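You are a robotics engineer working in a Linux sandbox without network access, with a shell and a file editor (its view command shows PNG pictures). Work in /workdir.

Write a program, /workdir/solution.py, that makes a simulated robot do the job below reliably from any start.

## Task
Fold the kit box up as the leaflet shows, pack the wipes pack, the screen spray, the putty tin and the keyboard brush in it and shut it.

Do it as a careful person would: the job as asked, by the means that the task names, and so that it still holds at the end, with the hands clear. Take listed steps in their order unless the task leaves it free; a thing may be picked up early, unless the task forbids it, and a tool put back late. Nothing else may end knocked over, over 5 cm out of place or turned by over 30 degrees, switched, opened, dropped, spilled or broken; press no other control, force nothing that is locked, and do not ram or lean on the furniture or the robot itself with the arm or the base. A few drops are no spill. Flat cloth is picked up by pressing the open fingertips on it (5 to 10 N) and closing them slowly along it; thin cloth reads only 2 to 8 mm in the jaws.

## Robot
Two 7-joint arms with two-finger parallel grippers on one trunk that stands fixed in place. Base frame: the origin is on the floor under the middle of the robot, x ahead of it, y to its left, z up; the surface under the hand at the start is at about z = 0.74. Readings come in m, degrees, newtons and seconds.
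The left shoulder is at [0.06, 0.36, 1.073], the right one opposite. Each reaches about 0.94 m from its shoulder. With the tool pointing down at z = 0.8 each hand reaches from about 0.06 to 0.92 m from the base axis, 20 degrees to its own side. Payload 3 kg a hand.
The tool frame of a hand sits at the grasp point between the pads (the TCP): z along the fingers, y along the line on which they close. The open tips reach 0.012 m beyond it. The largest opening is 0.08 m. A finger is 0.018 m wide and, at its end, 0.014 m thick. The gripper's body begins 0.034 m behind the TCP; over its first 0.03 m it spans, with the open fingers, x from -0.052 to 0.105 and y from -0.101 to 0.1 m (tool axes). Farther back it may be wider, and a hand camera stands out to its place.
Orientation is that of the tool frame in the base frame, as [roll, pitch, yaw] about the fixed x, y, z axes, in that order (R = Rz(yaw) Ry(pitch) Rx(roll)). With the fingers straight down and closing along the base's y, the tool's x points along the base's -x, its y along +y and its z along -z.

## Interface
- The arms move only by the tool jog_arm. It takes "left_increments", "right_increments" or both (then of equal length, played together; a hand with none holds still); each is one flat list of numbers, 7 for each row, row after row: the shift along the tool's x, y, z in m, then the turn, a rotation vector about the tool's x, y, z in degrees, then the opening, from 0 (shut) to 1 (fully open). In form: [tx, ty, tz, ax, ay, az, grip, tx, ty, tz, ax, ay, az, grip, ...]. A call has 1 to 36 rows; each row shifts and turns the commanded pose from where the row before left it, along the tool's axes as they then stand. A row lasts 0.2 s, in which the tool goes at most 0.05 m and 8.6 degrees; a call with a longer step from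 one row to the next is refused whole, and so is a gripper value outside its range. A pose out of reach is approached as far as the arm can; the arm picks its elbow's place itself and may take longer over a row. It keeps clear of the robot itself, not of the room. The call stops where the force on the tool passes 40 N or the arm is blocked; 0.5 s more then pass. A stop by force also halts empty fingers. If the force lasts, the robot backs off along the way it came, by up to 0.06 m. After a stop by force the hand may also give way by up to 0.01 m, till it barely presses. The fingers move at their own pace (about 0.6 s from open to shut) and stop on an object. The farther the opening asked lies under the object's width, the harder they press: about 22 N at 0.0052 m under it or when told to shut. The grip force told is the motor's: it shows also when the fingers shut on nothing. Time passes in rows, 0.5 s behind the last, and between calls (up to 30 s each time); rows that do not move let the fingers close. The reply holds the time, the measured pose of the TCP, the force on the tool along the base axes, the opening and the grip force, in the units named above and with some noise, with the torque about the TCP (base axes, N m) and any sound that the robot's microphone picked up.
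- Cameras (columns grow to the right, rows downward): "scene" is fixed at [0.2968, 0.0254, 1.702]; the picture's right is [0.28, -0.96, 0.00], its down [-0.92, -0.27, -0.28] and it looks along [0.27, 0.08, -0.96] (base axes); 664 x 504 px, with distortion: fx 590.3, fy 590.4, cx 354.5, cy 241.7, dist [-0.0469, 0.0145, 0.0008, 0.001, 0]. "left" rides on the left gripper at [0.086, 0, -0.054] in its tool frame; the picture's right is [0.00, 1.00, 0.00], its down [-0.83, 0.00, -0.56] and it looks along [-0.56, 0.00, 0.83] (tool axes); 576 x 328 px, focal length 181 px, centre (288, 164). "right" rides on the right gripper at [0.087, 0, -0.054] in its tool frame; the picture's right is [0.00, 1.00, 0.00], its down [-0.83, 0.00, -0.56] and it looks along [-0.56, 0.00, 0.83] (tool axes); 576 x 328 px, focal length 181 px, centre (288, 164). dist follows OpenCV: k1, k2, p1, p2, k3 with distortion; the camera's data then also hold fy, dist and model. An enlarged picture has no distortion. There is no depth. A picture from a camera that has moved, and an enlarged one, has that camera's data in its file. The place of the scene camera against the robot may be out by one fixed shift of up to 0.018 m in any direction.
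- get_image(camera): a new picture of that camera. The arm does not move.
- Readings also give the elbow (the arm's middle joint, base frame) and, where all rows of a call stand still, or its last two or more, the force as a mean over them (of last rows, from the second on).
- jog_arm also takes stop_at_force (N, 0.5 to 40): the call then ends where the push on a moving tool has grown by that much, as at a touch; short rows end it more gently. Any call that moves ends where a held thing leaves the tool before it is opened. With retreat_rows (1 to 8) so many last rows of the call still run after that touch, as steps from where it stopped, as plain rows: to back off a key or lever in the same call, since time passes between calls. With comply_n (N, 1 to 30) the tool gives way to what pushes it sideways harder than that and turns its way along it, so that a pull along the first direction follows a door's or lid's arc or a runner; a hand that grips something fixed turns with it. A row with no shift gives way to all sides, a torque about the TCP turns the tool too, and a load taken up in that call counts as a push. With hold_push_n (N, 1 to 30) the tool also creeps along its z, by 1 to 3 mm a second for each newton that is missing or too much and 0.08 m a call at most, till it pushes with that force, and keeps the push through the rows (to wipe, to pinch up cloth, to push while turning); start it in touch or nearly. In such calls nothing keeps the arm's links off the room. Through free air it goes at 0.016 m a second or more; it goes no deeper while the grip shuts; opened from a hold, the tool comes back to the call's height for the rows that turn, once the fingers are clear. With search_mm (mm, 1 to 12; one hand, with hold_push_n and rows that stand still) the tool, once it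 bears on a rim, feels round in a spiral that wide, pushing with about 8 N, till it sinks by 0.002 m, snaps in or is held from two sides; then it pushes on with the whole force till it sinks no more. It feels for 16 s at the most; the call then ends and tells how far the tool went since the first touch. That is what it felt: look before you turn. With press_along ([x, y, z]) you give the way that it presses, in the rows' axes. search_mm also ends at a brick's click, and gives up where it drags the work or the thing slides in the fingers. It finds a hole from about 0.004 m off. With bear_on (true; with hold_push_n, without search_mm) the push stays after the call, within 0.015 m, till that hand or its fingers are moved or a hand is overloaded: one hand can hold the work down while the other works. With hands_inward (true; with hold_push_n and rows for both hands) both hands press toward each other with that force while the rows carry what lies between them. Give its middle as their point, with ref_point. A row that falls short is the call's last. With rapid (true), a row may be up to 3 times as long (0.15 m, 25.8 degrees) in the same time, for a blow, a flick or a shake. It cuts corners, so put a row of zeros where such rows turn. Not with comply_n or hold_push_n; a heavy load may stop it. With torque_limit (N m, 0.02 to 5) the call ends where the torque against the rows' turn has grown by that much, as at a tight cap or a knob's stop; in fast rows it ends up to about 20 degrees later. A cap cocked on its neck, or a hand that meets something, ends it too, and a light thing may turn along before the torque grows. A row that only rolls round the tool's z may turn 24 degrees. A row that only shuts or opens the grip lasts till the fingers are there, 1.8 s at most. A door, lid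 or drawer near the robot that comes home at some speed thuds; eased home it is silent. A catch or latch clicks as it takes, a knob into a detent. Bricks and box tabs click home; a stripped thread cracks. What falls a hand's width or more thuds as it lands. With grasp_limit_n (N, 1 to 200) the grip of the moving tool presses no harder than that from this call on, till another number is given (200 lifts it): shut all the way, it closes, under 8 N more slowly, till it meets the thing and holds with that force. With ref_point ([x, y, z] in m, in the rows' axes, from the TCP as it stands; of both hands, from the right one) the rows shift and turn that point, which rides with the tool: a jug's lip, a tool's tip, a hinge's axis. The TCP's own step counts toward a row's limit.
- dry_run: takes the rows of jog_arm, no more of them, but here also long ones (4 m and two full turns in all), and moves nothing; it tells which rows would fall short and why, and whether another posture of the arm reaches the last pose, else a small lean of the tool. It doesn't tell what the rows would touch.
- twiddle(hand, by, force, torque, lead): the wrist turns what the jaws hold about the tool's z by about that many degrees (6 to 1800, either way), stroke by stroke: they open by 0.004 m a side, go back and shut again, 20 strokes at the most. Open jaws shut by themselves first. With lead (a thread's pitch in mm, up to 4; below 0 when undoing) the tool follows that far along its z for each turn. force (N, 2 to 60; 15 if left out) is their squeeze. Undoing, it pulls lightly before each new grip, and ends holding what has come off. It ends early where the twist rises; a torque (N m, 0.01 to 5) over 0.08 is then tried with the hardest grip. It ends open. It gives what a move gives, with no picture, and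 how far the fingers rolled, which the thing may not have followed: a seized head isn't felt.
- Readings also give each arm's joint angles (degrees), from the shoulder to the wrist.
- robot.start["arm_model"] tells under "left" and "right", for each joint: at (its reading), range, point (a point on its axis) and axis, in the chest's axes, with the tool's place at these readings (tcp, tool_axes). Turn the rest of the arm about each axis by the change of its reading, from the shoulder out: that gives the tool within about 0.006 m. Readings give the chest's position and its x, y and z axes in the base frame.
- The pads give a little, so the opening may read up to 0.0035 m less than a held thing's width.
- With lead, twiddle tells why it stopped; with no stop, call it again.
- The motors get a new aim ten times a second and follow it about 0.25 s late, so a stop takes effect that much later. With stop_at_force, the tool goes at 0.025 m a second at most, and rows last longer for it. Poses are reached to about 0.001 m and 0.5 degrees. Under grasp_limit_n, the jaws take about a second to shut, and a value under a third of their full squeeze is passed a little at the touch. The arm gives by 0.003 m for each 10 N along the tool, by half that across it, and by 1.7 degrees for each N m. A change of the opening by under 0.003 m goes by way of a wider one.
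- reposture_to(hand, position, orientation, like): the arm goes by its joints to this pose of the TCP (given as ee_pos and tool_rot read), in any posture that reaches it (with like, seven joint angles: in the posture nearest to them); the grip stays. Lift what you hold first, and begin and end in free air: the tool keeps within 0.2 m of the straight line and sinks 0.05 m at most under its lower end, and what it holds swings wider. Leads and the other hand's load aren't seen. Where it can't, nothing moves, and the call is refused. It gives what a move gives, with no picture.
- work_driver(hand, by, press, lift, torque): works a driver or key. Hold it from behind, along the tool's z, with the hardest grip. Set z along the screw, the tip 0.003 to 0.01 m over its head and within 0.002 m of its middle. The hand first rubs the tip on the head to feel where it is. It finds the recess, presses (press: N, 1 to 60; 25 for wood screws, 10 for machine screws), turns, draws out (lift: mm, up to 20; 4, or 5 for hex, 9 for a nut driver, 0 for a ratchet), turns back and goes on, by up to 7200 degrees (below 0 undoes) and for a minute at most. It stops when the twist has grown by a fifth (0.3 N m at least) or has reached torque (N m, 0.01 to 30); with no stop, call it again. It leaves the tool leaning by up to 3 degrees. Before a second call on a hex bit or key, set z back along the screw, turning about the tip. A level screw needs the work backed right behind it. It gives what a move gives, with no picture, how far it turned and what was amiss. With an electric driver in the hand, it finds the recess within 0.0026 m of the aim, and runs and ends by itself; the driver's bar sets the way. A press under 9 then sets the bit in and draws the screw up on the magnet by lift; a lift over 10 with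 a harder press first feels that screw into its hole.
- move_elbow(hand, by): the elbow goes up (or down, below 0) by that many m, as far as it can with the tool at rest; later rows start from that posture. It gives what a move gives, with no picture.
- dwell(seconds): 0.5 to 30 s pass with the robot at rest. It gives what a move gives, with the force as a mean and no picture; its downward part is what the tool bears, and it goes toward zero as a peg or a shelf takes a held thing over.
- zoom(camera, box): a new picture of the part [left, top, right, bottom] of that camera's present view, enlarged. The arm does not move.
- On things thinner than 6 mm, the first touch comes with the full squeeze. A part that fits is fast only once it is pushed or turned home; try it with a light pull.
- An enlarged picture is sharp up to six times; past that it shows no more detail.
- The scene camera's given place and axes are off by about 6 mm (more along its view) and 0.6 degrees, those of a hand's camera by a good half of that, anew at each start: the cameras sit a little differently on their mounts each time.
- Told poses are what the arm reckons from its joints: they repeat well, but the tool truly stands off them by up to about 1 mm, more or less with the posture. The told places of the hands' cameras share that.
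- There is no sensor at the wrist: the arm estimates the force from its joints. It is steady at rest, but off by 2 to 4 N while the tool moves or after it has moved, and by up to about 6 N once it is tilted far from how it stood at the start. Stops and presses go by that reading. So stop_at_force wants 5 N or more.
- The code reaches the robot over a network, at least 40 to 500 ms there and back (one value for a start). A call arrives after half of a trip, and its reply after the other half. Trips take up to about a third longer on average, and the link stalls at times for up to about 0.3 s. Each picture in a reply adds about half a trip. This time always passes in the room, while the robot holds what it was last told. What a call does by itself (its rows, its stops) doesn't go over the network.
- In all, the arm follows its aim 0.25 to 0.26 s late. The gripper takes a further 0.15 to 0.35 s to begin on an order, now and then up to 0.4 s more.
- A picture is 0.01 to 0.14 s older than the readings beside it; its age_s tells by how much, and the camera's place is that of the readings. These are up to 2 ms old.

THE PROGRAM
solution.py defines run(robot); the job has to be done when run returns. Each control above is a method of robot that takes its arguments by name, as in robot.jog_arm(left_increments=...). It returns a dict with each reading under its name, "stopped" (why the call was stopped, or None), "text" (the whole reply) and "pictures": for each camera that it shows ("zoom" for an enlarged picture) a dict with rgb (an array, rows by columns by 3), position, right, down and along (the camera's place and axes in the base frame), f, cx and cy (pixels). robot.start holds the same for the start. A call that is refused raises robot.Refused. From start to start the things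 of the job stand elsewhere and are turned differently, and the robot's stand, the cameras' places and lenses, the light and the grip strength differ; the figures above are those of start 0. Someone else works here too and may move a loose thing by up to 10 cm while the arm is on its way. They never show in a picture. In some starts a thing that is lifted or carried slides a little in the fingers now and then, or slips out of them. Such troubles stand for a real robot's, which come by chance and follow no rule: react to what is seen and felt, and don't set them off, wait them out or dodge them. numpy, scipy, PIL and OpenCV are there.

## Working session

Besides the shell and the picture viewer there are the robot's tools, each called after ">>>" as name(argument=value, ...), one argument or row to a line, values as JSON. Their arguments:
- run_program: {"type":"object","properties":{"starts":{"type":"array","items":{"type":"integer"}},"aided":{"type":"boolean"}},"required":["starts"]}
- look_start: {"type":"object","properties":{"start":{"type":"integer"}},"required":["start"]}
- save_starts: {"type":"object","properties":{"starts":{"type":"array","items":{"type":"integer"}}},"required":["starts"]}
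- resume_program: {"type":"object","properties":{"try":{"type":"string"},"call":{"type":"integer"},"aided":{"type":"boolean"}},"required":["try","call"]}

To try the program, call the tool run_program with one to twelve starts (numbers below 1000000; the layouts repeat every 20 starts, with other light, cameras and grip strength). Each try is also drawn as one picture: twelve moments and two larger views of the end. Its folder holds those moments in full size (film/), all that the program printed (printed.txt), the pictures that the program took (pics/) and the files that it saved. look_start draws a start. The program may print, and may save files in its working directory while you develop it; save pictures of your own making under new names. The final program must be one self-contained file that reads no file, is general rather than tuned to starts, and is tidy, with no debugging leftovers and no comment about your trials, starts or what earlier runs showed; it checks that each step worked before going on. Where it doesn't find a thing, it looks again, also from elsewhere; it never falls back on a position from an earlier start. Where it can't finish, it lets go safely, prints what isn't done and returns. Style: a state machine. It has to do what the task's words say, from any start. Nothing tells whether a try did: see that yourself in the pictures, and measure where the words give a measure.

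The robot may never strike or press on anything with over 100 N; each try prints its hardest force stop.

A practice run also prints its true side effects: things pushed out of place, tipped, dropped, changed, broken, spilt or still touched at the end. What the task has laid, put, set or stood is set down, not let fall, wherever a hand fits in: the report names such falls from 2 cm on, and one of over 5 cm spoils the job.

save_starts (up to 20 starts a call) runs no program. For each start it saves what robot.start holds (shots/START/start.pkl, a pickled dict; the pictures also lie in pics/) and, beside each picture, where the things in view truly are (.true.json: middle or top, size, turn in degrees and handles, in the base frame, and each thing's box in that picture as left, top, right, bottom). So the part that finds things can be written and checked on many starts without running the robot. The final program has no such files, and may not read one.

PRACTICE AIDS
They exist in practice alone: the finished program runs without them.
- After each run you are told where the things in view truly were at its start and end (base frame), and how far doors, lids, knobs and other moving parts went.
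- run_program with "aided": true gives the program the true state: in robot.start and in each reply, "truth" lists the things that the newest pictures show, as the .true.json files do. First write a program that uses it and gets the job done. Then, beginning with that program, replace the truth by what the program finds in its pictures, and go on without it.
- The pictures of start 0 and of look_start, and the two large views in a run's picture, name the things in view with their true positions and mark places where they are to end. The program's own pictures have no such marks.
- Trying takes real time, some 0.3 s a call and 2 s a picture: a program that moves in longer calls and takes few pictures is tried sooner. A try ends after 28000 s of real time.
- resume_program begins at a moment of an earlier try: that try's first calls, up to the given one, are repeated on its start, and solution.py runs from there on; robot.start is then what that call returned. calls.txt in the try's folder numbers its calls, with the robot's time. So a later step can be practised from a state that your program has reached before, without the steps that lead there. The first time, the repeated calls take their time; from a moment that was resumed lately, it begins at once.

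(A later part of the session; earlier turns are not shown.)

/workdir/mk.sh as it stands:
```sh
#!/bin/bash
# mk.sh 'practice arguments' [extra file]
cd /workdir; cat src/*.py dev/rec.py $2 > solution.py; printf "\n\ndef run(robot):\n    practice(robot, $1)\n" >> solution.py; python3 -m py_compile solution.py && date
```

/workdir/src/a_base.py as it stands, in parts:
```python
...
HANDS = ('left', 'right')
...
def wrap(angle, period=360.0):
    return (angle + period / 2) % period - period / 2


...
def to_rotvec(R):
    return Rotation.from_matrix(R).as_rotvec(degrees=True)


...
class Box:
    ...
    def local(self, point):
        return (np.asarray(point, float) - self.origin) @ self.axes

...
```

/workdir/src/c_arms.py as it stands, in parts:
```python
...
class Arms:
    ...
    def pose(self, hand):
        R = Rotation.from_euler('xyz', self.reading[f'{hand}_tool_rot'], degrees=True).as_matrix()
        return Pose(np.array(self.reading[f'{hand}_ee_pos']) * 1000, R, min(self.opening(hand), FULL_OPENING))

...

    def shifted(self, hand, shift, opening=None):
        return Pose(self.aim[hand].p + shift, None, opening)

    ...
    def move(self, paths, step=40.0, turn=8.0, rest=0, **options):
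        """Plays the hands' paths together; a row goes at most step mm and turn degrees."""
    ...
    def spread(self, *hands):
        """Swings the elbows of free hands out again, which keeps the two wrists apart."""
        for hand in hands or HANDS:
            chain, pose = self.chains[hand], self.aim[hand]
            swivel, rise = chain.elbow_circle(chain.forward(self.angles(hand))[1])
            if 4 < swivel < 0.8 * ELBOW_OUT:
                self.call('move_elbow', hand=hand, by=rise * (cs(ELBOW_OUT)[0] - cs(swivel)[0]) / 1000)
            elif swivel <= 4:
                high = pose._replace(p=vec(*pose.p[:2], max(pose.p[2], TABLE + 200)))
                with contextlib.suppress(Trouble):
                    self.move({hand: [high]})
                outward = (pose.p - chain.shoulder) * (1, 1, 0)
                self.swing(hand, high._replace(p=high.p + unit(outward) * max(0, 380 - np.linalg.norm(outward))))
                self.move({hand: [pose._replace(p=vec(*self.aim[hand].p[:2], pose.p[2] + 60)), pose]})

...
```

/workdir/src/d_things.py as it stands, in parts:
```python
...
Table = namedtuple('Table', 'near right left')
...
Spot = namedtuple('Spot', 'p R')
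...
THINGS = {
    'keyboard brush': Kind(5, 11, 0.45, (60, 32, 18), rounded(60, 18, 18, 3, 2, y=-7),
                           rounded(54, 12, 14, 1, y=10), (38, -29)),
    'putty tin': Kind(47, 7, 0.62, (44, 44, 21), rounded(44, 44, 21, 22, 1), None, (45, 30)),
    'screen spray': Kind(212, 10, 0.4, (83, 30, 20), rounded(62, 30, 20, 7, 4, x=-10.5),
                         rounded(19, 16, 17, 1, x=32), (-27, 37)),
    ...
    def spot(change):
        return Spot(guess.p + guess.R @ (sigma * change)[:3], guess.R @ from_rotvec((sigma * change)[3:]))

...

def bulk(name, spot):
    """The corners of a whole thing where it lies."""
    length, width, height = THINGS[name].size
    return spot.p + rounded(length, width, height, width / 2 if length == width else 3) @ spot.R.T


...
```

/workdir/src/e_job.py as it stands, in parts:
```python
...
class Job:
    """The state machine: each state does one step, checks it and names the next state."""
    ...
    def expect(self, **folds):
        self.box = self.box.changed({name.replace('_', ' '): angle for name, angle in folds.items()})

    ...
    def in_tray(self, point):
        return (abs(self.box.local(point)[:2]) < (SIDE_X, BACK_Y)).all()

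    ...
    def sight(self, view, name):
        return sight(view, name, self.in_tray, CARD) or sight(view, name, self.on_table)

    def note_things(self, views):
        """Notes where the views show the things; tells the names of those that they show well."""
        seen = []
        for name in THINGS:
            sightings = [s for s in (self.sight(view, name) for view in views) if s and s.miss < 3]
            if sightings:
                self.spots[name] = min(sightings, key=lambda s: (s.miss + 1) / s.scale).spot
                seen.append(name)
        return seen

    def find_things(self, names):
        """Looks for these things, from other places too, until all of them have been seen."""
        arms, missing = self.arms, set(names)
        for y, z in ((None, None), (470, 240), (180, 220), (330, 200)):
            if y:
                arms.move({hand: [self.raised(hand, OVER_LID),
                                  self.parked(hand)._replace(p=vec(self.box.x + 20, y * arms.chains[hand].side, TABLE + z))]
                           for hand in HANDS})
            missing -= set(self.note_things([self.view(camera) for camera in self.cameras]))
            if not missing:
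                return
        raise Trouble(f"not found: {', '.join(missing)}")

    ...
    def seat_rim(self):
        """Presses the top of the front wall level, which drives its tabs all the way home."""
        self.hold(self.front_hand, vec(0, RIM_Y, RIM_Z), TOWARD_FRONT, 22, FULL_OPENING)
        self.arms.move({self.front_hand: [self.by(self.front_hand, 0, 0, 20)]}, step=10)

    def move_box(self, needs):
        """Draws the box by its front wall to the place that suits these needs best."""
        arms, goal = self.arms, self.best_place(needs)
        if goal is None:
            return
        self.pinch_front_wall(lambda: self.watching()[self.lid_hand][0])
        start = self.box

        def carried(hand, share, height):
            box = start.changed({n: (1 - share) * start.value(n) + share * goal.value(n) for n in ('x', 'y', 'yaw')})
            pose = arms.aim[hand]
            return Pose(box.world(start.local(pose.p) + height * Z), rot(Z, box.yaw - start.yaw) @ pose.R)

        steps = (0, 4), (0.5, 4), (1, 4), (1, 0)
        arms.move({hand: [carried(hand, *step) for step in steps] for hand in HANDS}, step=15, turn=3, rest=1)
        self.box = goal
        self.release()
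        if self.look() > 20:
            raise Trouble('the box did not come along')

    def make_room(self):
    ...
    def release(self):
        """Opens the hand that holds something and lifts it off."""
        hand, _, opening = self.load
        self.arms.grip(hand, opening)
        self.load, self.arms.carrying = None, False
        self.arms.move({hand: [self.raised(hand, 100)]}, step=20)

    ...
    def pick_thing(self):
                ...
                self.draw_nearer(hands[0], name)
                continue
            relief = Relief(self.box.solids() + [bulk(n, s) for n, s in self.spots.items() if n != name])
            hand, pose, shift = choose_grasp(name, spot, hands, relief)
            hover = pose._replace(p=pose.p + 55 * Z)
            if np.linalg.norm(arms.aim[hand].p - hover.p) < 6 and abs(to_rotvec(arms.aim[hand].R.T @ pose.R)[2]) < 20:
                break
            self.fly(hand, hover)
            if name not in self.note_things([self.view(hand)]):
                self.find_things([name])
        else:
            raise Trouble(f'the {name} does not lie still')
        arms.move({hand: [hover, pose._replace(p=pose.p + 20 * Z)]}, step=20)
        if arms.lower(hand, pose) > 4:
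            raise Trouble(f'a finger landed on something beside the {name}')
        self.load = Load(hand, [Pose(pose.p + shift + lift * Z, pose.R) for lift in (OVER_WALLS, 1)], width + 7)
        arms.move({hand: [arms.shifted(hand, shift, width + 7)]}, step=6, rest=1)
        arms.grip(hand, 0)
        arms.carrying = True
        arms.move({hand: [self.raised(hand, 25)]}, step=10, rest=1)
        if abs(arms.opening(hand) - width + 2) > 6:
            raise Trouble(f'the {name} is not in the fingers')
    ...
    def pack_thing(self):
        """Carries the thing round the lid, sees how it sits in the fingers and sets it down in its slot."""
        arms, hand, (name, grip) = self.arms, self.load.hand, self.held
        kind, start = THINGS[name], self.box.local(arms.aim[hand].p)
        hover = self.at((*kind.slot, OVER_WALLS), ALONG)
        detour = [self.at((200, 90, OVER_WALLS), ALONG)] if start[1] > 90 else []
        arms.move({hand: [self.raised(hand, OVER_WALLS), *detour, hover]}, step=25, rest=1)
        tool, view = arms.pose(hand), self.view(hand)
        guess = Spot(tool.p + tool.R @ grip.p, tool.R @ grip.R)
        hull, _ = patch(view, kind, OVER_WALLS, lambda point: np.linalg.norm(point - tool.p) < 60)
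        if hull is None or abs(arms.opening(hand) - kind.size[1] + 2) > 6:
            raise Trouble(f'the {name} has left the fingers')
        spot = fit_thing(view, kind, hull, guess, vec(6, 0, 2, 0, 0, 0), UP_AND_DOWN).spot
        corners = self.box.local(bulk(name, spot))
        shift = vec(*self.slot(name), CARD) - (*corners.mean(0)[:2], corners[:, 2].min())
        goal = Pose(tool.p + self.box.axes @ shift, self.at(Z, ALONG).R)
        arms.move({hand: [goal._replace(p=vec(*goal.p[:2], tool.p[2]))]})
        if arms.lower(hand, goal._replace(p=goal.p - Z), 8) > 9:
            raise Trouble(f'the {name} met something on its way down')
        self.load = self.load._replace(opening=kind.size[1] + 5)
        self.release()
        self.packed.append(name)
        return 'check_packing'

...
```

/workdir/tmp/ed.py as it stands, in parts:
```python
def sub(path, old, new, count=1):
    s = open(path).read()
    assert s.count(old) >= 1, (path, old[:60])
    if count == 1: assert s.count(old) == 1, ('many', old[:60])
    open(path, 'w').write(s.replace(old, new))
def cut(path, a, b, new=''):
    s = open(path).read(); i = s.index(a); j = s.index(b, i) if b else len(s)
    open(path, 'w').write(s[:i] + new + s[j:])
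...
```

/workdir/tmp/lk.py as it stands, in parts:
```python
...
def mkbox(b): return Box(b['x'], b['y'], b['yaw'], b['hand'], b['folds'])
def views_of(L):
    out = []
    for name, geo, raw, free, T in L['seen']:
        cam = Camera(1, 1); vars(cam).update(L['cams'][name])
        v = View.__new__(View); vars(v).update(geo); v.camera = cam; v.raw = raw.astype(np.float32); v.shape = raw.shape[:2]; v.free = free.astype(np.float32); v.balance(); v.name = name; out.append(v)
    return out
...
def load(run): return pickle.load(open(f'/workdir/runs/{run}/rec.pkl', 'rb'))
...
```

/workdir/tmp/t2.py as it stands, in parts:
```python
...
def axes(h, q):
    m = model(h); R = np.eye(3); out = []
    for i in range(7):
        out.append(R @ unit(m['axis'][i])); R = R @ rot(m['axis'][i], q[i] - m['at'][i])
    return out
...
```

```bash
cd /workdir && cat dev/rec.py && cat tmp/ed.py && cat tmp/ih.py && python3 tmp/ih.py 084_start12 326 338 "wipes pack" left; ls runs | tail -5
```

```text
# ======================================================================= practice-only recorder
import pickle, os, copy
np.set_printoptions(precision=1, suppress=True, linewidth=200)
TN = {'kit box front wall': 'front', 'kit box wall top': 'rim', 'kit box inner wall': 'inner', 'kit box back wall': 'back', 'kit box lid': 'lid', 'kit box lid flap': 'flap'}
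def short(n): return ''.join(w[0] for w in n.split()) if ' ' in n else n[:2]
def seg_gap(a, b):
    t = np.linspace(0, 1, 12)[:, None]; A = a[0] + t * (a[1] - a[0]); B = b[0] + t * (b[1] - b[0])
    return np.linalg.norm(A[:, None] - B[None], axis=2).min() - a[2] - b[2]
PN = 'upper fore strut j6 wrist flange bar cam block fA fB'.split()
def gap_of(parts):
    n = len(parts) // 2
    t = np.linspace(0, 1, 12)[:, None]; P = np.array([a + t * (b - a) for a, b, r in parts]); r = np.array([p[2] for p in parts])
    D = np.linalg.norm(P[:n, None, :, None] - P[None, n:, None], axis=-1).min((2, 3)) - r[:n, None] - r[n:]
    i, j = np.unravel_index(D.argmin(), D.shape)
    return D[i, j], PN[i], PN[j]
class Rec:
    def __init__(s, robot):
        s.r = robot; s.start = robot.start; s.Refused = robot.Refused; s.truth = []; s.n = 0; s.job = None; s.calls = []; s.gap = (999,); s.verbose = False; s.fmax = 0
    def __getattr__(s, name):
        def f(**kw):
            r = getattr(s.r, name)(**kw); s.n += 1
            if r.get('truth'): s.truth = r['truth']
            s.calls.append((name, kw, {k: v for k, v in r.items() if k != 'pictures'}))
            if 'left_ee_pos' in r and s.job:
                s.job.arms.reading = r; s.gap = min(s.gap, gap_of(s.job.arms.parts()))
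                s.fmax = max(s.fmax, *[np.linalg.norm(r[h + '_ft_force']) for h in HANDS])
            ex = [l[:170] for l in r['text'].split('\n') if any(k in l for k in ('heard', 'out of reach', 'stopped in', 'left the'))]
            if ex: say('   !', s.n, ex)
            if s.verbose and name == 'jog_arm': s.job.log('     .')
            return r
        return f
LINES = []
def say(*a): LINES.append(' '.join(map(str, a)))
def plain(o):
    if isinstance(o, tuple) and hasattr(o, '_fields'): return ('NT', type(o).__name__, [plain(v) for v in o])
    if isinstance(o, dict): return {k: plain(v) for k, v in o.items()}
    if isinstance(o, (list, tuple)): return type(o)(plain(v) for v in o)
    return o
def rich(o):
    if isinstance(o, tuple) and len(o) == 3 and isinstance(o[0], str) and o[0] == 'NT': return globals()[o[1]](*[rich(v) for v in o[2]])
    if isinstance(o, dict): return {k: rich(v) for k, v in o.items()}
    if isinstance(o, (list, tuple)): return type(o)(rich(v) for v in o)
    return o
class DevJob(Job):
    def __init__(s, robot):
        rec = Rec(robot); super().__init__(rec); rec.job = s; s.looks = []; s.snaps = {}; s.views = []; s.trail = []
    def true_state(s):
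        out = {}
        for t in s.robot.truth:
            n = t['name']
            if n == 'kit box': out['pose'] = (np.array(t['centre']) * 1000, t['yaw'], t['tilt'])
            elif 'now' in t:
                if n in TN: out[TN[n]] = t['now']
                else:
                    w = n.split()[2:]; far = (w[0] == 'right') == (s.box.hand > 0)
                    out[('far ' if far else 'near ') + ' '.join(w[1:]).replace('side', 'wall').replace('lid wing', 'wing')] = t['now']
        return out
    def log(s, tag):
        a = s.arms; out = f"{tag} #{s.robot.n} t={a.reading['t']:.0f}"
        if s.box is None: return say(out)
        for h, k in ((s.front_hand, 'F'), (s.lid_hand, 'D')):
            out += f" {k}{np.round(s.box.local(a.pose(h).p))}{np.round(np.array(a.reading[h + '_ft_force']) @ s.box.axes)}w{a.opening(h):.0f}"
        out = out.replace('. ', ' ').replace('.]', ']').replace('  ', ' ').replace('  ', ' ').replace('[ ', '[')
        T = s.true_state(); p = T.pop('pose', None)
        say(out, ' '.join(f'{short(n)}={v:.0f}' for n, v in sorted(T.items()) if abs(v) > 0.6), f'box{s.box.local(p[0])} tilt{p[2]}' if p else '')
    def view(s, camera):
        v = super().view(camera); x = (camera, {k: w for k, w in vars(v).items() if k in ('told', 'focal', 'centre', 'dist')}, np.uint8(np.clip(v.raw, 0, 255)), v.free > 0.5, s.true_state() if s.box else None)
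        s.seen = getattr(s, 'seen', []) + [x]; s.views.append((s.robot.n, x, s.robot.truth))
        return v
    def note_things(s, views):
        seen = super().note_things(views); T = {t['name']: t for t in s.robot.truth}
        say(f'  things #{s.robot.n}', *[f"{short(n)}{s.box.local(s.spots[n].p)[:2].round()}" + (f"e{(s.spots[n].p[:2] - np.array(T[n]['centre'][:2]) * 1000).round()}" if n in T else '') for n in seen]); return seen
    def look(s, *a, **k):
        before = s.box; s.seen = s.seen[-len(k['views']):] if 'views' in k else []
        try: return super().look(*a, **k)
        finally:
            T = {}
            for x in s.seen: T.update(x[4])
            p = T.pop('pose', None)
            s.looks.append(dict(n=s.robot.n, before=vars(before), after=vars(s.box), args=(a, {}), seen=s.seen, cams={n: vars(c).copy() for n, c in s.cameras.items()}))
            say(f"  look #{s.robot.n} sh{LAST[0].share:.2f}/{LAST[0].count} at {s.box.x:.0f},{s.box.y:.0f},{s.box.yaw:.0f}", f"err{-s.box.local(p[0])[:2]} {wrap(s.box.yaw - p[1], 180):.1f}" if p else '',
                  ' '.join(f"{short(n)}={v:.0f}" + (f"/{T[n]:.0f}" if n in T else '') for n, v in s.box.folds.items() if (abs(v) > 0.6 or abs(T.get(n, 0)) > 2) and not (v == 90 and abs(T.get(n, 90) - 90) < 3)))
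    def snap(s, state):
        key = state if state not in s.snaps else f'{state}@{s.robot.n}'
        s.snaps[key] = dict(n=s.robot.n, box=s.box and dict(vars(s.box)), cameras={n: dict(vars(c)) for n, c in s.cameras.items()}, aim={h: tuple(p) for h, p in s.arms.aim.items()},
                            carrying=s.arms.carrying, clicks=s.arms.clicks, extra=plain({k: v for k, v in vars(s).items() if k in KEEP}))
    def step(s, state):
        if state == s.stop or s.fails >= s.tries: return 'done'
        s.snap(state); s.robot.gap = (999,); s.robot.fmax = 0; n0 = s.robot.n; mark = ''
        try: return getattr(s, state)()
        except Trouble as t:
            say('TROUBLE', state, t); s.log('   at'); s.fails += 1; mark = '!'
            if s.fails >= s.tries: return 'done'
            raise
        finally:
            g = s.robot.gap; sw = [round(s.arms.chains[h].elbow_circle(s.arms.chains[h].forward(s.arms.angles(h))[1])[0]) for h in HANDS]
            say(f"== {state} #{n0}-{s.robot.n} t={s.arms.reading['t']:.0f} gap {g[0]:.0f}{g[1:]} fmax {s.robot.fmax:.0f} sw{sw}")
            s.trail.append(short(state.replace('_', ' ')) + f'{n0}' + mark + (f'(gap{g[0]:.0f})' if g[0] < 20 else '') + (f'(f{s.robot.fmax:.0f})' if s.robot.fmax > 38 else ''))
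    def save(s):
        pickle.dump(dict(snaps=s.snaps, calls=s.robot.calls, looks=s.looks, views=s.views, start={k: v for k, v in s.robot.start.items() if k != 'pictures'}), open('rec.pkl', 'wb'))
        open('log.txt', 'w').write('\n'.join(LINES) + '\n')
    def restore(s, folder, state):
        v = pickle.load(open(f'/workdir/runs/{folder}/rec.pkl', 'rb'))['snaps'][state]; b = v['box']
        s.box = Box(b['x'], b['y'], b['yaw'], b['hand'], b['folds']); s.robot.n = v['n']
        for n, c in v['cameras'].items(): vars(s.cameras[n]).update(c)
        s.arms.aim = {h: Pose(*p) for h, p in v['aim'].items()}; vars(s).update(rich(v['extra'])); s.arms.carrying = v.get('carrying', False); s.arms.clicks = v.get('clicks', 0)
KEEP = ('front_hand', 'lid_hand', 'table', 'spots', 'packed', 'holding', 'farthest', 'load', 'held')
LAST = [None]; _fit = fit_box
def fit_box(*a, **k):
    LAST[0] = _fit(*a, **k); return LAST[0]
def practice(robot, resume=None, state='survey', stop=None, tries=1, verbose=False, cls=None, loud=False):
    if resume and 'arm_model' not in robot.start:
        robot.start['arm_model'] = pickle.load(open(f'/workdir/runs/{resume}/rec.pkl', 'rb'))['start']['arm_model']
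    job = (cls or DevJob)(robot); job.robot.verbose = verbose; job.stop = stop; job.tries = tries; job.fails = 0
    if resume: job.restore(resume, state)
    try: job.run(state.split('@')[0])
    finally:
        job.snap('end'); job.save()
        print('\n'.join(l for l in LINES if loud or l.startswith('TROUBLE'))); print(' '.join(job.trail))
    return job
def sub(path, old, new, count=1):
    s = open(path).read()
    assert s.count(old) >= 1, (path, old[:60])
    if count == 1: assert s.count(old) == 1, ('many', old[:60])
    open(path, 'w').write(s.replace(old, new))
def cut(path, a, b, new=''):
    s = open(path).read(); i = s.index(a); j = s.index(b, i) if b else len(s)
    open(path, 'w').write(s[:i] + new + s[j:])
B, V, A, D, E, R = ['/workdir/' + p for p in ('src/a_base.py', 'src/b_vision.py', 'src/c_arms.py', 'src/d_things.py', 'src/e_job.py', 'dev/rec.py')]
exec(open('/workdir/tmp/lk.py').read().split("if __name__")[0])
R = load(sys.argv[1]); first = min(v['n'] for v in R['snaps'].values())
print({k: v['n'] for k, v in R['snaps'].items()})
print({n: c['mount'] for n, c in R['snaps']['end']['cameras'].items()})
for i, (n, kw, rep) in enumerate(R['calls'], first + 1):
    if int(sys.argv[2]) <= i <= int(sys.argv[3]):
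        T = {t['name']: t for t in rep.get('truth') or []}; t = T.get(sys.argv[4]); h = sys.argv[5]
        print(i, n, *((np.array(rep[h + '_ee_pos']) * 1000, rep[h + '_tool_rot'], rep[h + '_width'], rep[h + '_ft_force']) if h + '_ee_pos' in rep else ()), *((np.array(t['centre']) * 1000, t['yaw'], t['tilt']) if t else ()))
{'survey': 0, 'place_blank': 15, 'start_side_walls': 39, 'fold_side_walls': 76, 'fold_front_ears': 89, 'start_front_wall': 107, 'roll_front_wall': 124, 'lock_front_wall': 129, 'make_room': 142, 'fold_back_ears': 158, 'start_lid_flaps': 176, 'crease_lid_flaps': 221, 'raise_back_wall': 241, 'pick_thing': 255, 'pack_thing': 268, 'check_packing': 274, 'pick_thing@277': 277, 'pack_thing@289': 289, 'check_packing@295': 295, 'pick_thing@298': 298, 'pack_thing@310': 310, 'check_packing@316': 316, 'pick_thing@319': 319, 'pack_thing@331': 331, 'check_packing@337': 337, 'check_packing@342': 342, 'pick_thing@345': 345, 'end': 403}
{'scene': array([ 6.6,  8.1, 11.2,  0.5, -0.8, -0.6]), 'left': array([ 0.9,  0.8,  2.4,  0.1,  0.2, -0.6]), 'right': array([-1.5,  0.5,  2.8, -0.3,  0.1, -0. ])}
326 get_image [649.  96. 750.] -141.0 0
327 jog_arm [646.5  93.4 783.9] [-179.8, 0.2, -140.9] 0.0796 [0.3, -0.1, 0.3] [649.  96. 750.] -141.0 0
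328 jog_arm [646.6  93.3 763.4] [-179.8, 0.2, -140.9] 0.0796 [-0.2, -0.5, -0.5] [649.  96. 750.] -141.0 0
329 jog_arm [646.6  93.4 763.5] [-179.8, 0.2, -140.9] 0.0526 [-0.3, -0.5, -0.7] [649.  96. 750.] -141.0 0
330 jog_arm [646.6  93.4 763.6] [-179.8, 0.2, -140.9] 0.045 [-0.2, -0.4, -0.6] [650.  96. 750.] -140.0 0
331 jog_arm [646.9  93.7 781.1] [-179.8, 0.2, -140.9] 0.045 [0.4, -0.5, -0.2] [650.  96. 768.] -140.0 0
332 jog_arm [387.6 123.7 822.8] [-180.0, 0.1, -179.3] 0.045 [0.6, 0.0, -0.2] [391. 124. 807.] -179.0 3
333 get_image [391. 124. 807.] -179.0 3
334 jog_arm [381.5 123.4 825.7] [-180.0, 0.1, -179.3] 0.045 [0.4, -1.4, 0.2] [385. 123. 810.] -179.0 3
335 jog_arm [381.4 122.5 772.9] [-180.0, 0.1, -179.3] 0.045 [-0.2, -0.8, 0.7] [385. 122. 757.] -179.0 3
336 jog_arm [381.4 122.6 773. ] [-180.0, 0.1, -179.3] 0.0508 [-0.2, -0.6, 0.7] [385. 123. 753.] -179.0 0
337 jog_arm [380.2 123.5 854.4] [-180.0, 0.1, -179.3] 0.0508 [-0.4, 0.0, -0.2] [385. 123. 753.] -179.0 0
338 jog_arm [419.  171.  934.4] [179.9, 0.2, 90.8] 0.0799 [-0.1, -0.2, 0.0] [385. 123. 753.] -179.0 0
083_start3
083_start5
083_start6
084_start12
084_start6
```

```bash
cd /workdir && grep -n -A60 "== crease_lid" runs/084_start12/log.txt | cut -c1-220 | head -70; cat tmp/ih2.py; cat tmp/it.py
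```

```text
38:== crease_lid_flaps #221-241 t=420 gap 16('block', 'block') fmax 33 sw[58, 64]
39-  look #244 sh0.74/251 at 423,106,1 err[0.4 2.5] 0.1 ri=90/82 in=90/97 fl=75/98 fbe=93 fw=91/92 nbe=100 nw=44/46
40-  look #255 sh0.75/419 at 423,104,1 err[-0.7  1.2] 0.2 ri=90/77 in=90/102 ba=31/32 fl=72/97 fbe=92 fw=90/92 nbe=98 nw=45/46
41-== raise_back_wall #241-255 t=454 gap 100('j6', 'bar') fmax 15 sw[58, 53]
42-  things #258 kb[212. 286.]e[ 2. -3.] pt[257. 189.]e[ 2. -1.] ss[ 315. -192.]e[-0.  2.] wp[225.  11.]e[-1.  2.]
43-  things #263 kb[210. 287.]e[ 1. -3.] pt[255. 190.]e[ 0. -1.]
44-== pick_thing #255-268 t=474 gap 410('bar', 'block') fmax 2 sw[59, 50]
45-   ! 272 ["stopped in row 15 (right hand): the force on the tool changed by as much as was asked; the commanded pose now lies on the row's line, as far along as the tool got"]
46-== pack_thing #268-274 t=487 gap 166('bar', 'bar') fmax 2 sw[59, 54]
47-  look #277 sh0.79/417 at 423,104,1 err[-0.7  0.5] 0.3 ri=90/77 in=90/102 ba=31/32 fl=70/97 fbe=92 fw=91/92 nbe=98 nw=45/46
48-  things #277 kb[ 36. -26.]e[ 1. -3.] pt[257. 190.]e[ 2. -1.] wp[225.  11.]e[-0.  2.]
49-== check_packing #274-277 t=490 gap 164('block', 'block') fmax 1 sw[57, 66]
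50-  things #280 kb[ 36. -26.]e[ 1. -3.] pt[257. 190.]e[ 2. -1.] ss[ 315. -192.]e[-0.  2.] wp[225.  12.]e[-0.  2.]
51-  things #284 pt[255. 191.]e[ 1. -2.] wp[224.  15.]e[-2. -1.]
52-== pick_thing #277-289 t=510 gap 407('bar', 'bar') fmax 2 sw[59, 60]
53-   ! 293 ["stopped in row 15 (right hand): the force on the tool changed by as much as was asked; the commanded pose now lies on the row's line, as far along as the tool got"]
54-== pack_thing #289-295 t=523 gap 218('bar', 'bar') fmax 2 sw[59, 57]
55-  look #298 sh0.78/415 at 424,103,1 err[-0.3  0.6] 0.1 ri=90/77 in=90/102 ba=31/32 fl=69/97 fbe=92 fw=91/92 nbe=98 nw=45/46
56-  things #298 kb[ 36. -27.]e[ 0. -3.] pt[45. 33.]e[-0. -4.] wp[225.  10.]e[0. 2.]
57-== check_packing #295-298 t=526 gap 164('block', 'block') fmax 1 sw[56, 69]
58-  things #301 kb[ 36. -26.]e[ 0. -4.] pt[46. 31.]e[ 0. -2.] ss[ 314. -194.]e[-0.  2.] wp[225.   9.]e[-0.  2.]
59-  things #305 ss[ 314. -191.]e[ 0. -1.]
60-== pick_thing #298-310 t=545 gap 482('block', 'bar') fmax 3 sw[53, 72]
61-== pack_thing #310-316 t=557 gap 343('bar', 'bar') fmax 2 sw[43, 72]
62-  look #319 sh0.80/427 at 424,103,1 err[-0.4  0.9] 0.0 ri=90/77 in=90/102 ba=31/32 fl=68/97 fbe=91 fw=90/92 nbe=97 nw=45/46
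63-  things #319 kb[ 36. -27.]e[ 1. -4.] pt[45. 33.]e[-0. -4.] ss[-28.  41.]e[-0. -3.] wp[225.   9.]e[-0.  2.]
64-== check_packing #316-319 t=561 gap 165('block', 'block') fmax 2 sw[65, 69]
65-  things #322 kb[ 36. -27.]e[ 0. -3.] pt[46. 31.]e[ 0. -2.] ss[-27.  40.]e[ 1. -3.] wp[225.   9.]e[-0.  2.]
66-  things #326 wp[225.  11.]e[0. 1.]
67-== pick_thing #319-331 t=582 gap 412('cam', 'bar') fmax 2 sw[48, 72]
68-== pack_thing #331-337 t=593 gap 400('bar', 'bar') fmax 3 sw[43, 72]
69-  look #340 sh0.84/441 at 424,103,1 err[-0.4  1. ] 0.0 ri=90/77 in=90/102 ba=31/32 fl=69/97 fbe=91 fw=90/92 nbe=97 nw=46/46
70-  things #340 kb[ 36. -27.]e[ 0. -4.] pt[45. 33.]e[-0. -4.] ss[-28.  43.]e[-0. -4.] wp[-40. -16.]e[-1. -5.]
71-TROUBLE check_packing the wipes pack does not lie in its place
72- at #340 t=597 F[-3 -68 194][-0 0 0]w80 D[-0 211 190][0 -1 0]w80 ba=32 fw=89 fw=92 fl=97 fr=90 in=102 li=-1 nw=89 nw=46 ri=77 box[ 0.4 -1.   1. ] tilt0
73-== check_packing #337-340 t=597 gap 166('block', 'block') fmax 1 sw[64, 69]
74-  look #345 sh0.88/450 at 424,103,1 err[-0.4  1.1] 0.1 ri=90/77 in=90/102 ba=31/32 fl=69/97 fbe=91 fw=90/92 nbe=97 nw=46/46
75-  things #345 kb[ 36. -27.]e[ 0. -4.] pt[45. 33.]e[-1. -4.] ss[-28.  43.]e[-0. -4.] wp[-40. -16.]e[-2. -5.]
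76-== check_packing #342-345 t=602 gap 164('block', 'block') fmax 2 sw[64, 69]
77-  things #348 kb[ 36. -27.]e[ 0. -4.] pt[45. 33.]e[-1. -4.] ss[-27.  42.]e[ 1. -2.] wp[-38. -18.]e[ 0. -3.]
78-  things #352 kb[ 43. -30.]e[ 7. -0.]
79-  things #355 kb[ 43. -30.]e[ 7. -0.]
80-  things #359 kb[ 37. -27.]e[ 1. -4.] pt[47. 31.]e[ 1. -2.] ss[-27.  42.]e[ 1. -2.] wp[-38. -18.]e[ 0. -3.]
81-  things #363 kb[ 42. -30.]e[ 6. -0.]
82-  things #366 kb[ 42. -30.]e[ 6. -1.]
83-  things #370 kb[ 37. -27.]e[ 1. -4.] pt[46. 31.]e[ 0. -2.] ss[-27.  42.]e[ 1. -2.] wp[-38. -18.]e[ 0. -3.]
84-  things #374 kb[ 43. -30.]e[7. 0.]
85-  things #377 kb[ 43. -30.]e[ 7. -0.]
86-  things #381 kb[ 37. -27.]e[ 1. -4.] pt[46. 31.]e[ 0. -2.] ss[-27.  42.]e[ 1. -2.] wp[-38. -18.]e[ 0. -3.]
87-  things #385 kb[ 42. -30.]e[ 6. -0.]
88-  things #388 kb[ 43. -30.]e[ 7. -0.]
89-  things #392 kb[ 37. -27.]e[ 1. -3.] pt[46. 31.]e[ 1. -2.] ss[-27.  42.]e[ 1. -2.] wp[-38. -18.]e[ 0. -3.]
90-  things #396 kb[ 43. -30.]e[ 7. -0.]
91-  things #399 kb[ 42. -30.]e[ 6. -0.]
92-  things #403 kb[ 37. -27.]e[ 1. -3.] pt[46. 30.]e[ 1. -2.] ss[-27.  42.]e[ 1. -2.] wp[-38. -18.]e[ 0. -3.]
93-TROUBLE pick_thing the wipes pack does not lie still
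94- at #403 t=672 F[26 -365 240][1 0 0]w80 D[7 573 238][-1 -1 -1]w80 fw=89 fw=92 fl=97 fr=90 in=102 li=-1 nw=46 ri=77 box[ 0.4 -1.1  1. ] tilt0
95-== pick_thing #345-403 t=672 gap 381('bar', 'bar') fmax 3 sw[64, 71]
exec(open('/workdir/tmp/lk.py').read().split("if __name__")[0])
R = load(sys.argv[1]); first = min(v['n'] for v in R['snaps'].values()); name = sys.argv[2]; ims = []
for n in map(int, sys.argv[3:]):
    _, x, truth = [v for v in R['views'] if v[0] == n][0]
    v = views_of(dict(seen=[x], cams=R['snaps']['end']['cameras']))[0]; h = x[0]; kind = THINGS[name]
    rep = [c[2] for c in R['calls'][:n - first] if h + '_ee_pos' in c[2]][-1]; tp = np.array(rep[h + '_ee_pos']) * 1000
    t = [t for t in truth if t['name'] == name][0]; c = np.array(t['centre']) * 1000
    hull, _ = patch(v, kind, OVER_WALLS, lambda p: np.linalg.norm(p - tp) < 60)
    im = cv2.resize(np.clip(v.rgb[..., ::-1] * 1.5, 0, 255).astype('u1'), None, fx=4, fy=4, interpolation=cv2.INTER_CUBIC)
    def dr(uv, col): cv2.polylines(im, [cv2.convexHull(np.int32(((uv + .5) * 4 - .5) * 8))], True, col, 1, cv2.LINE_AA, 3)
    best = None
    for flip in ((90, 270) if 'spray' in name else (0, 180)):
        S = Spot(c - kind.size[2] / 2 * Z, rot(Z, (0 if 'tin' in name else t['yaw']) + flip)); f = fit_thing(v, kind, hull, S, vec(6, 0, 2, 0, 0, 0), UP_AND_DOWN)
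        if best is None or f.miss < best[1].miss: best = S, f
    S, f = best
    print(n, h, 'tcp', tp, 'true', c, 'fit', bulk(name, f.spot).mean(0), to_rotvec(S.R.T @ f.spot.R), f.miss)
    dr(hull, (255, 255, 255)); dr(v.project(S.p + kind.body @ S.R.T), (0, 255, 0)); dr(v.project(f.spot.p + kind.body @ f.spot.R.T), (255, 255, 0))
    ims.append(im[550:1200, 850:1450])
cv2.imwrite('/workdir/tmp/a.png', np.hstack(ims))
"""it.py RUN call : things in a view"""
exec(open('/workdir/tmp/lk.py').read().split("if __name__")[0])
R = load(sys.argv[1]); ims = []
for n in map(int, sys.argv[2:]):
    _, x, truth = [v for v in R['views'] if v[0] == n][0]
    v = views_of(dict(seen=[x], cams=R['snaps']['end']['cameras']))[0]
    j = Job.__new__(Job); j.box = mkbox([s for s in R['snaps'].values() if s['n'] <= n + 1][-1]['box']); j.table = Table(*R['snaps']['end']['extra']['table'][2])
    im = cv2.resize(np.clip(v.rgb[..., ::-1] * 1.4, 0, 255).astype('u1'), None, fx=4, fy=4, interpolation=cv2.INTER_CUBIC); pts = []
    def dr(uv, col): cv2.polylines(im, [cv2.convexHull(np.int32(((uv + .5) * 4 - .5) * 8))], True, col, 1, cv2.LINE_AA, 3); pts.append(uv.mean(0))
    for name, kind in THINGS.items():
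        s = j.sight(v, name); t = [t for t in truth if t['name'] == name]
        if not s: continue
        hull, _ = patch(v, kind, 10, lambda p: np.linalg.norm(p - s.spot.p) < 40)
        if hull is not None: dr(hull, (255, 255, 255))
        dr(v.project(s.spot.p + kind.body @ s.spot.R.T), (255, 255, 0))
        print(n, x[0], name, j.box.local(s.spot.p), round(s.miss, 1), *([s.spot.p[:2] - np.array(t[0]['centre'][:2]) * 1000] if t else []))
    c = np.int32(np.median(pts, 0) * 4) if pts else (1100, 600); x0, y0 = np.clip(c[0] - 300, 0, im.shape[1] - 600), np.clip(c[1] - 325, 0, im.shape[0] - 650)
    ims.append(im[y0:y0 + 650, x0:x0 + 600])
cv2.imwrite('/workdir/tmp/a.png', np.hstack(ims))
```

```bash
cd /workdir && cat > tmp/drift.py <<'EOF'
exec(open('/workdir/tmp/lk.py').read().split("if __name__")[0])
for run in sys.argv[1:]:
    R = load(run); first = min(v['n'] for v in R['snaps'].values())
    for k, s in R['snaps'].items():
        reps = [c[2] for c in R['calls'][:s['n'] - first] if 'left_ee_pos' in c[2]]
        if not reps: continue
        rep = reps[-1]; out = []
        for h in HANDS:
            p, Rr, o = s['aim'][h]; M = Rotation.from_euler('xyz', rep[h + '_tool_rot'], degrees=True).as_matrix()
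            out += [h[0], np.array(rep[h + '_ee_pos']) * 1000 - p, to_rotvec(M @ Rr.T)]
        print(f'{k:22s}', *out)
EOF
python3 tmp/drift.py 084_start12 084_start6 | cut -c1-200
```

```text
place_blank            l [ 0.5 -0.   0. ] [0.2 0.2 0.1] r [ 0.6  0.8 -0.3] [-0.3 -0.1  0. ]
start_side_walls       l [-0.2 -0.1  0.9] [-0.2 -0.2 -0.4] r [-0.4  1.3  0.4] [-0.1 -0.1 -0. ]
fold_side_walls        l [-0.4  0.3  1.3] [ 0.3  0.1 -0.3] r [ 0.   0.3 -0.3] [-0.1 -0.2 -0.2]
fold_front_ears        l [-1.  -0.5  1.1] [-0.  -0.1 -0.4] r [-0.3  0.1 -0.9] [-0.   0.2  0.1]
start_front_wall       l [-0.6 -0.4  0.7] [-0.2  0.2 -0.1] r [0.1 1.2 5.9] [-0.1  0.  -0.1]
roll_front_wall        l [-0.3 -0.   0.4] [-0.  -0.1 -0.1] r [0.7 0.9 5.8] [-0.1  0.  -0. ]
lock_front_wall        l [0.4 0.6 3.2] [ 0.1 -0.1 -0.3] r [0.7 1.  5.8] [-0.1  0.  -0. ]
make_room              l [-0.4 -1.1  1.2] [-0.  -0.1 -0.1] r [0.8 1.1 5.8] [-0.1  0.  -0. ]
fold_back_ears         l [-0.2 -0.7  1.8] [0. 0. 0.] r [0.  1.4 0.2] [-0.3  0.2 -0.1]
start_lid_flaps        l [-1.4 -1.6  1.9] [-0.1  0.1  0.1] r [-0.3  0.1 -0.4] [ 0.2 -0.1 -0.1]
crease_lid_flaps       l [-1.3 -2.1  2. ] [ 0.  -0.1 -0.3] r [-2.  -0.3 -0.5] [-0.   0.  -0.1]
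raise_back_wall        l [-1.1 -0.9  2.1] [ 0.  -0.1  0.1] r [-0.2  0.5  0.4] [-0.2 -0.   0.1]
pick_thing             l [-0.9 -1.9  3. ] [-0.   0.1 -0.3] r [-1.6  1.2 -1.1] [-0.3 -0.1  0. ]
pack_thing             l [-0.5 -1.3  2.9] [-0.1 -0.1 -0.3] r [-2.   0.5 -0.8] [-0.2 -0.  -0. ]
check_packing          l [-0.5 -1.2  2.9] [-0.1 -0.1 -0.3] r [-0.9  1.1 -0.1] [0. 0. 0.]
pick_thing@277         l [-1.4 -1.5  3.1] [-0.   0.1 -0.2] r [-1.1  0.6  0. ] [ 0.1 -0.5  0.4]
pack_thing@289         l [-0.4 -1.3  3.1] [-0.1 -0.3 -0.4] r [ 0.1 -0.4  1.4] [-0.1  0.1  0. ]
check_packing@295      l [-0.6 -1.2  3.1] [-0.1 -0.3 -0.4] r [-0.3  0.4 -0.9] [0. 0. 0.]
pick_thing@298         l [-2.7 -1.3  3.8] [ 0.  -0.4 -0.4] r [-1.   0.9 -0.7] [ 0.4  0.1 -0.1]
pack_thing@310         l [-1.2 -4.   4.3] [-0.2 -0.2 -0.4] r [-2.6  0.3 -2.2] [ 0.3  0.1 -0.1]
check_packing@316      l [-2.8 -0.9  3.3] [ 0.  -0.5 -0.6] r [-2.6  0.3 -2.2] [ 0.3  0.1 -0.1]
pick_thing@319         l [-2.3 -0.5  3.8] [-0.3 -0.1 -0.5] r [-1.   0.7 -1.4] [-0.1  0.3  0. ]
pack_thing@331         l [-2.2 -2.8  4.1] [-0.  -0.3 -0.4] r [-1.6  0.7 -1.7] [ 0.2 -0.   0. ]
check_packing@337      l [-3.2 -0.9  2.4] [ 0.  -0.1 -0.3] r [-1.5  0.9 -1.6] [ 0.2 -0.   0. ]
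check_packing@342      l [-3.3 -2.   2.3] [-0.2 -0.1 -0.2] r [-0.6  0.5 -1.1] [ 0.3  0.2 -0.3]
pick_thing@345         l [-3.3 -1.9  2.6] [-0.1 -0.1 -0.2] r [-1.   0.2 -1.1] [ 0.2  0.3 -0.3]
end                    l [-1.  -2.1  0.4] [-0.  -0.4 -0.2] r [-2.3  0.5 -1.7] [ 0.1  0.2 -0.2]
place_blank            l [ 0.2 -0.  -0.1] [-0.3 -0.1  0.1] r [-0.7  0.7 -0.2] [-0.1  0.   0. ]
start_side_walls       l [0.3 0.1 0.8] [-0.2 -0.2  0.4] r [-0.2  0.3 -0.5] [-0.1 -0.3 -0.2]
fold_side_walls        l [ 1.1 -0.8  1.2] [0.1 0.2 0.2] r [-0.2 -0.8  0.4] [ 0.1 -0.3  0.1]
fold_front_ears        l [ 1.5 -1.1  0.7] [0.  0.1 0.3] r [ 0.3 -0.9 -0.2] [ 0.1  0.1 -0.2]
start_front_wall       l [ 0.8 -0.8  5.7] [-0.  -0.1  0.3] r [-0.4  0.3 -0.7] [ 0.2 -0.1 -0.2]
roll_front_wall        l [2.2 0.5 5.6] [-0.1 -0.2  0.3] r [-1.3 -0.1 -0.3] [ 0.1 -0.4 -0.1]
lock_front_wall        l [2.2 0.2 5.8] [-0.1 -0.2  0.1] r [-0.5  0.4  2.7] [ 0.1 -0.4 -0. ]
make_room              l [ 2.  -0.2  5.8] [-0.1 -0.2  0.2] r [-0.4  0.4  0.1] [ 0.1 -0.3 -0.2]
fold_back_ears         l [ 1.3 -0.6  0.6] [ 0.  -0.   0.5] r [-1.1  0.3 -0.5] [0.1 0.3 0.1]
start_lid_flaps        l [0.6 0.3 0.5] [-0.3  0.2  0.2] r [-1.1  0.3 -1.2] [-0.1  0.3 -0.3]
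crease_lid_flaps       l [-0.4  0.8 -0.8] [-0.1  0.2  0.5] r [-0.7  0.9 -0.5] [ 0.2  0.3 -0.1]
raise_back_wall        l [-0.6  0.4  0.2] [-0.1  0.2  0.1] r [0.6 0.9 0.3] [-0.1  0.1 -0.2]
pick_thing             l [ 0.9 -0.1 -0.8] [0.3 0.3 0.3] r [-0.8  0.4  0.8] [0.1 0.2 0.1]
pack_thing             l [ 0.4  0.5 -0.7] [0.  0.  0.4] r [-1.3 -0.2  1.2] [-0.1  0.1 -0.3]
check_packing          l [1.1 0.1 0. ] [-0.1  0.   0.4] r [-1.3 -0.2  1.2] [-0.1  0.1 -0.3]
pick_thing@272         l [-0.3  0.3  0.7] [-0.3  0.   0.1] r [0.2 0.  1.4] [-0.2  0.2 -0.1]
pack_thing@284         l [-2.1 -0.2 -0.4] [-0.2 -0.   0.1] r [-0.3 -0.7  0.5] [ 0.1  0.1 -0.3]
check_packing@290      l [-2.  -0.3 -0.4] [-0.2 -0.   0.1] r [ 0.6 -0.3 -0.4] [ 0.1 -0.  -0. ]
pick_thing@293         l [-0.8 -0.8  0.3] [0.1 0.3 0.1] r [0.6 0.3 0. ] [ 0.2 -0.  -0.2]
pack_thing@305         l [-1.8  0.2  0. ] [-0.1  0.2  0.2] r [-0.7  0.   0. ] [ 0.1 -0.  -0.2]
check_packing@311      l [-1.5 -0.8  1.4] [-0.2  0.   0.3] r [-0.7 -0.2 -0.2] [ 0.1 -0.  -0.2]
pick_thing@314         l [-1.7 -0.7  1.4] [-0.4 -0.1  0.1] r [ 0.6  0.5 -0.2] [-0.2  0.2 -0.2]
pack_thing@326         l [-1.4  0.2  0. ] [-0.3  0.1  0.1] r [-0.1  0.   0.4] [ 0.2 -0.1 -0.3]
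check_packing@332      l [-0.2 -1.2  1.4] [-0.1  0.   0.3] r [-0.1 -0.1  0.3] [ 0.2 -0.1 -0.3]
turn_to_shut           l [-1.8 -1.   0.3] [-0.3  0.  -0. ] r [0.9 0.7 0.3] [-0.  -0.2 -0. ]
shut_lid               l [-0.6 -0.3  0.9] [-0.4  0.   0.4] r [ 0.8 -0.5  0.6] [ 0.2  0.1 -0.2]
check_lid              l [-0.6  0.2  1.1] [-0.1  0.2 -0.1] r [0.3 0.8 0.4] [ 0.1 -0.1 -0.3]
end                    l [-0.6  0.2  1.1] [-0.1  0.2 -0.1] r [0.7 0.4 0.8] [ 0.1 -0.1 -0.3]
```

```bash
cd /workdir && cat tmp/lk.py | head -30 && cat > tmp/avg.py <<'EOF'
exec(open('/workdir/tmp/lk.py').read().split("if __name__")[0])
for run in sys.argv[1:]:
    R = load(run)
    for k, s in R['snaps'].items():
        if not k.startswith('check_packing'): continue
        vs = [v for v in R['views'] if v[0] > s['n']][:2]
        if len(vs) < 2: continue
        j = Job.__new__(Job); j.box = mkbox(s['box']); j.table = Table(*s['extra']['table'][2])
        views = views_of(dict(seen=[v[1] for v in vs], cams=s['cameras'])); T = {t['name']: t for v in vs for t in v[2]}
        if len(s['extra']['packed']) < 4: continue
        for name in s['extra']['packed']:
            out = []
            for v in views:
                g = j.sight(v, name)
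                out.append(f"{(g.spot.p - np.array(T[name]['centre']) * 1000) @ j.box.axes[:, :2]} m{g.miss:.1f} s{g.scale:.2f} a{wrap(math.degrees(math.atan2(g.spot.R[1,0], g.spot.R[0,0])) - T[name]['yaw'], 90):.0f}" if g and name in T else None)
            print(run, k, f'{name:15s}', j.box.local(np.array(T[name]['centre']) * 1000)[:2], *out)
EOF
python3 tmp/avg.py 084_start12 084_start6 083_start1 082_start0 082_start17
```

```text
"""lk.py RUN look_index [redo]: draws the stored looks"""
import pickle, sys, time, glob
exec(''.join(open(f).read() for f in sorted(glob.glob('/workdir/src/*.py'))))
np.set_printoptions(precision=1, suppress=True, linewidth=200)
def draw(view, box, k=2, matches=True, crop=True):
    im = cv2.resize(np.clip(view.rgb[..., ::-1] * (0.6 + 0.4 * view.free[..., None]), 0, 255).astype('u1'), None, fx=k, fy=k, interpolation=cv2.INTER_CUBIC)
    for c in box.solids():
        uv = (view.project(c) + 0.5) * k - 0.5
        cv2.polylines(im, [cv2.convexHull(np.int32(np.clip(uv, -4000, 4000) * 8))], True, (255, 255, 0), 1, cv2.LINE_AA, 3)
    return im
def mkbox(b): return Box(b['x'], b['y'], b['yaw'], b['hand'], b['folds'])
def views_of(L):
    out = []
    for name, geo, raw, free, T in L['seen']:
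        cam = Camera(1, 1); vars(cam).update(L['cams'][name])
        v = View.__new__(View); vars(v).update(geo); v.camera = cam; v.raw = raw.astype(np.float32); v.shape = raw.shape[:2]; v.free = free.astype(np.float32); v.balance(); v.name = name; out.append(v)
    return out
def truth_of(L):
    T = {}
    for x in L['seen']: T.update(x[4] or {})
    return T
def load(run): return pickle.load(open(f'/workdir/runs/{run}/rec.pkl', 'rb'))
if __name__ == '__main__':
    R = load(sys.argv[1]); L = [l for l in R['looks'] if l['n'] == int(sys.argv[2])][0]
    k = float(sys.argv[3]) if len(sys.argv) > 3 else 1.7
    cv2.imwrite('/workdir/tmp/a.png', np.vstack([draw(v, mkbox(L['after']), k) for v in views_of(L)]))
084_start12 check_packing@337 keyboard brush  [ 36.  -30.3] [0.2 3.7] m0.9 s0.69 a1 [ 0.8 -2.4] m1.0 s0.46 a1
084_start12 check_packing@337 putty tin       [45.9 28.9] [-0.5  4.1] m1.8 s0.59 a-15 [-0.8 -5.3] m2.3 s0.51 a10
084_start12 check_packing@337 screen spray    [-28.3  39.6] [-0.1  3.6] m1.2 s0.60 a2 [  6.9 -16.3] m9.5 s0.52 a-22
084_start12 check_packing@337 wipes pack      [-38.2 -20.6] [-1.4  5.1] m1.6 s0.66 a0 [-1.7 -5. ] m2.4 s0.48 a-4
084_start6 check_packing@332 keyboard brush  [ 38.6 -31.4] [ 0.8 -4.2] m1.1 s0.47 a3 [0.1 4.8] m1.5 s0.69 a-1
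084_start6 check_packing@332 putty tin       [47.  29.2] [-0.1 -7.3] m2.1 s0.51 a-36 [-0.6  5.9] m2.0 s0.59 a-31
084_start6 check_packing@332 screen spray    [-24.5  35.9] [-0.7 -2.9] m2.3 s0.53 a11 [-1.7  3.4] m1.4 s0.60 a0
084_start6 check_packing@332 wipes pack      [-32.  -23.7] [-1.3 -4.2] m2.0 s0.48 a3 [-1.8  5.2] m1.6 s0.67 a-0
083_start1 check_packing@392 keyboard brush  [ 40.  -31.3] [ 1.  -5.3] m1.5 s0.47 a2 [-0.5 -0.5] m1.2 s0.66 a2
083_start1 check_packing@392 putty tin       [49.2 30.2] [-1.1 -6.6] m1.8 s0.51 a38 [-0.9  4.4] m2.2 s0.58 a-37
083_start1 check_packing@392 screen spray    [-25.2  36.8] [-1.4 -7.6] m1.9 s0.53 a11 [-2.4  2.2] m0.9 s0.58 a-0
083_start1 check_packing@392 wipes pack      [-32.5 -22.6] [-1.8 -7.4] m2.3 s0.47 a5 [-2.3  3.3] m1.6 s0.65 a-1
082_start0 check_packing@313 keyboard brush  [ 38.9 -30.2] [ 2.5 -7.7] m1.1 s0.47 a1 [1.9 0.2] m0.9 s0.64 a1
082_start0 check_packing@313 putty tin       [44.8 29.7] [ 1.4 -7.6] m2.4 s0.51 a22 [1.  5.3] m2.3 s0.57 a-32
082_start0 check_packing@313 screen spray    [-24.   37.8] [ 0.6 -5.9] m2.4 s0.53 a10 [0.  2.4] m1.0 s0.57 a-1
082_start0 check_packing@313 wipes pack      [-30.  -22.1] [ 0.2 -3.9] m1.6 s0.48 a-3 [0.7 3.5] m1.6 s0.64 a-0
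082_start17 check_packing@322 keyboard brush  [ 37.6 -31.8] [ 2.6 -6.6] m1.5 s0.46 a1 [2.5 2.9] m1.4 s0.67 a-2
082_start17 check_packing@322 putty tin       [46.6 30.2] [-0.7 -6.9] m2.7 s0.50 a40 [-0.1  2.4] m1.5 s0.58 a-36
082_start17 check_packing@322 screen spray    [-23.4  37.2] [ 0.8 -4. ] m1.8 s0.52 a9 [0.5 1.6] m0.8 s0.58 a-0
082_start17 check_packing@322 wipes pack      [-31.4 -21.8] [ 0.5 -4. ] m1.9 s0.47 a2 [0.7 2.6] m1.4 s0.65 a-0
```

```bash
cd /workdir && cat > tmp/e1.py <<'EOF'
exec(open('/workdir/tmp/ed.py').read())
sub(A, '''    def shifted(self, hand''', '''    def settle(self, hand):
        """Corrects the aim of a free hand for the drift that many relative steps add up to."""
        self.aim[hand] = self.aim[hand]._replace(p=self.pose(hand).p)

    def shifted(self, hand''')
sub(A, '''        for hand in hands or HANDS:
            chain, pose''', '''        for hand in hands or HANDS:
            self.settle(hand)
            chain, pose''')
sub(E, '''        self.release()
        self.expect(back=35)
''', '''        self.release()
        self.seat_rim()
        self.expect(back=35)
''')
cut(E, "    def note_things(self, views):", "    def find_things(", '''    def note_things(self, views, names=THINGS):
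        """Notes where the views show these things; tells the names of those that they show well."""
        seen = []
        for name in names:
            sightings = [s for s in (self.sight(view, name) for view in views) if s and s.miss < 3]
            if sightings:
                self.spots[name] = blend(sightings)
                seen.append(name)
        return seen

''')
sub(D, '''def bulk(name, spot):''', '''def blend(sightings):
    """The best sighting's spot, moved to the mean place of all the sightings that agree with it."""
    weights = np.array([s.scale / (s.miss + 1) for s in sightings])
    places = np.array([s.spot.p for s in sightings])
    weights *= np.linalg.norm(places - places[weights.argmax()], axis=1) < 13
    return Spot(np.average(places, 0, weights), sightings[weights.argmax()].spot.R)


def bulk(name, spot):''')
sub(E, '''            if name not in self.note_things([self.view(hand)]):
                self.find_things([name])
''', '''            loose = [other for other, there in self.spots.items() if not self.in_tray(there.p)]
            if name in loose and name not in self.note_things([self.view(hand)], loose):
                self.find_things([name])
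''')
sub(E, '''        arms.move({hand: [hover, pose._replace(p=pose.p + 20 * Z)]}, step=20)
''', '''        arms.settle(hand)
        arms.move({hand: [hover, pose._replace(p=pose.p + 20 * Z)]}, step=20)
''')
sub(E, '''        tool, view = arms.pose(hand), self.view(hand)
''', '''        arms.settle(hand)
        tool, view = arms.pose(hand), self.view(hand)
''')
sub(R, '''    def note_things(s, views):
        seen = super().note_things(views);''', '''    def note_things(s, views, *a):
        seen = super().note_things(views, *a);''')
EOF
python3 tmp/e1.py && ./mk.sh "tries=3"
```

```text
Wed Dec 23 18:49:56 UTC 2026
```

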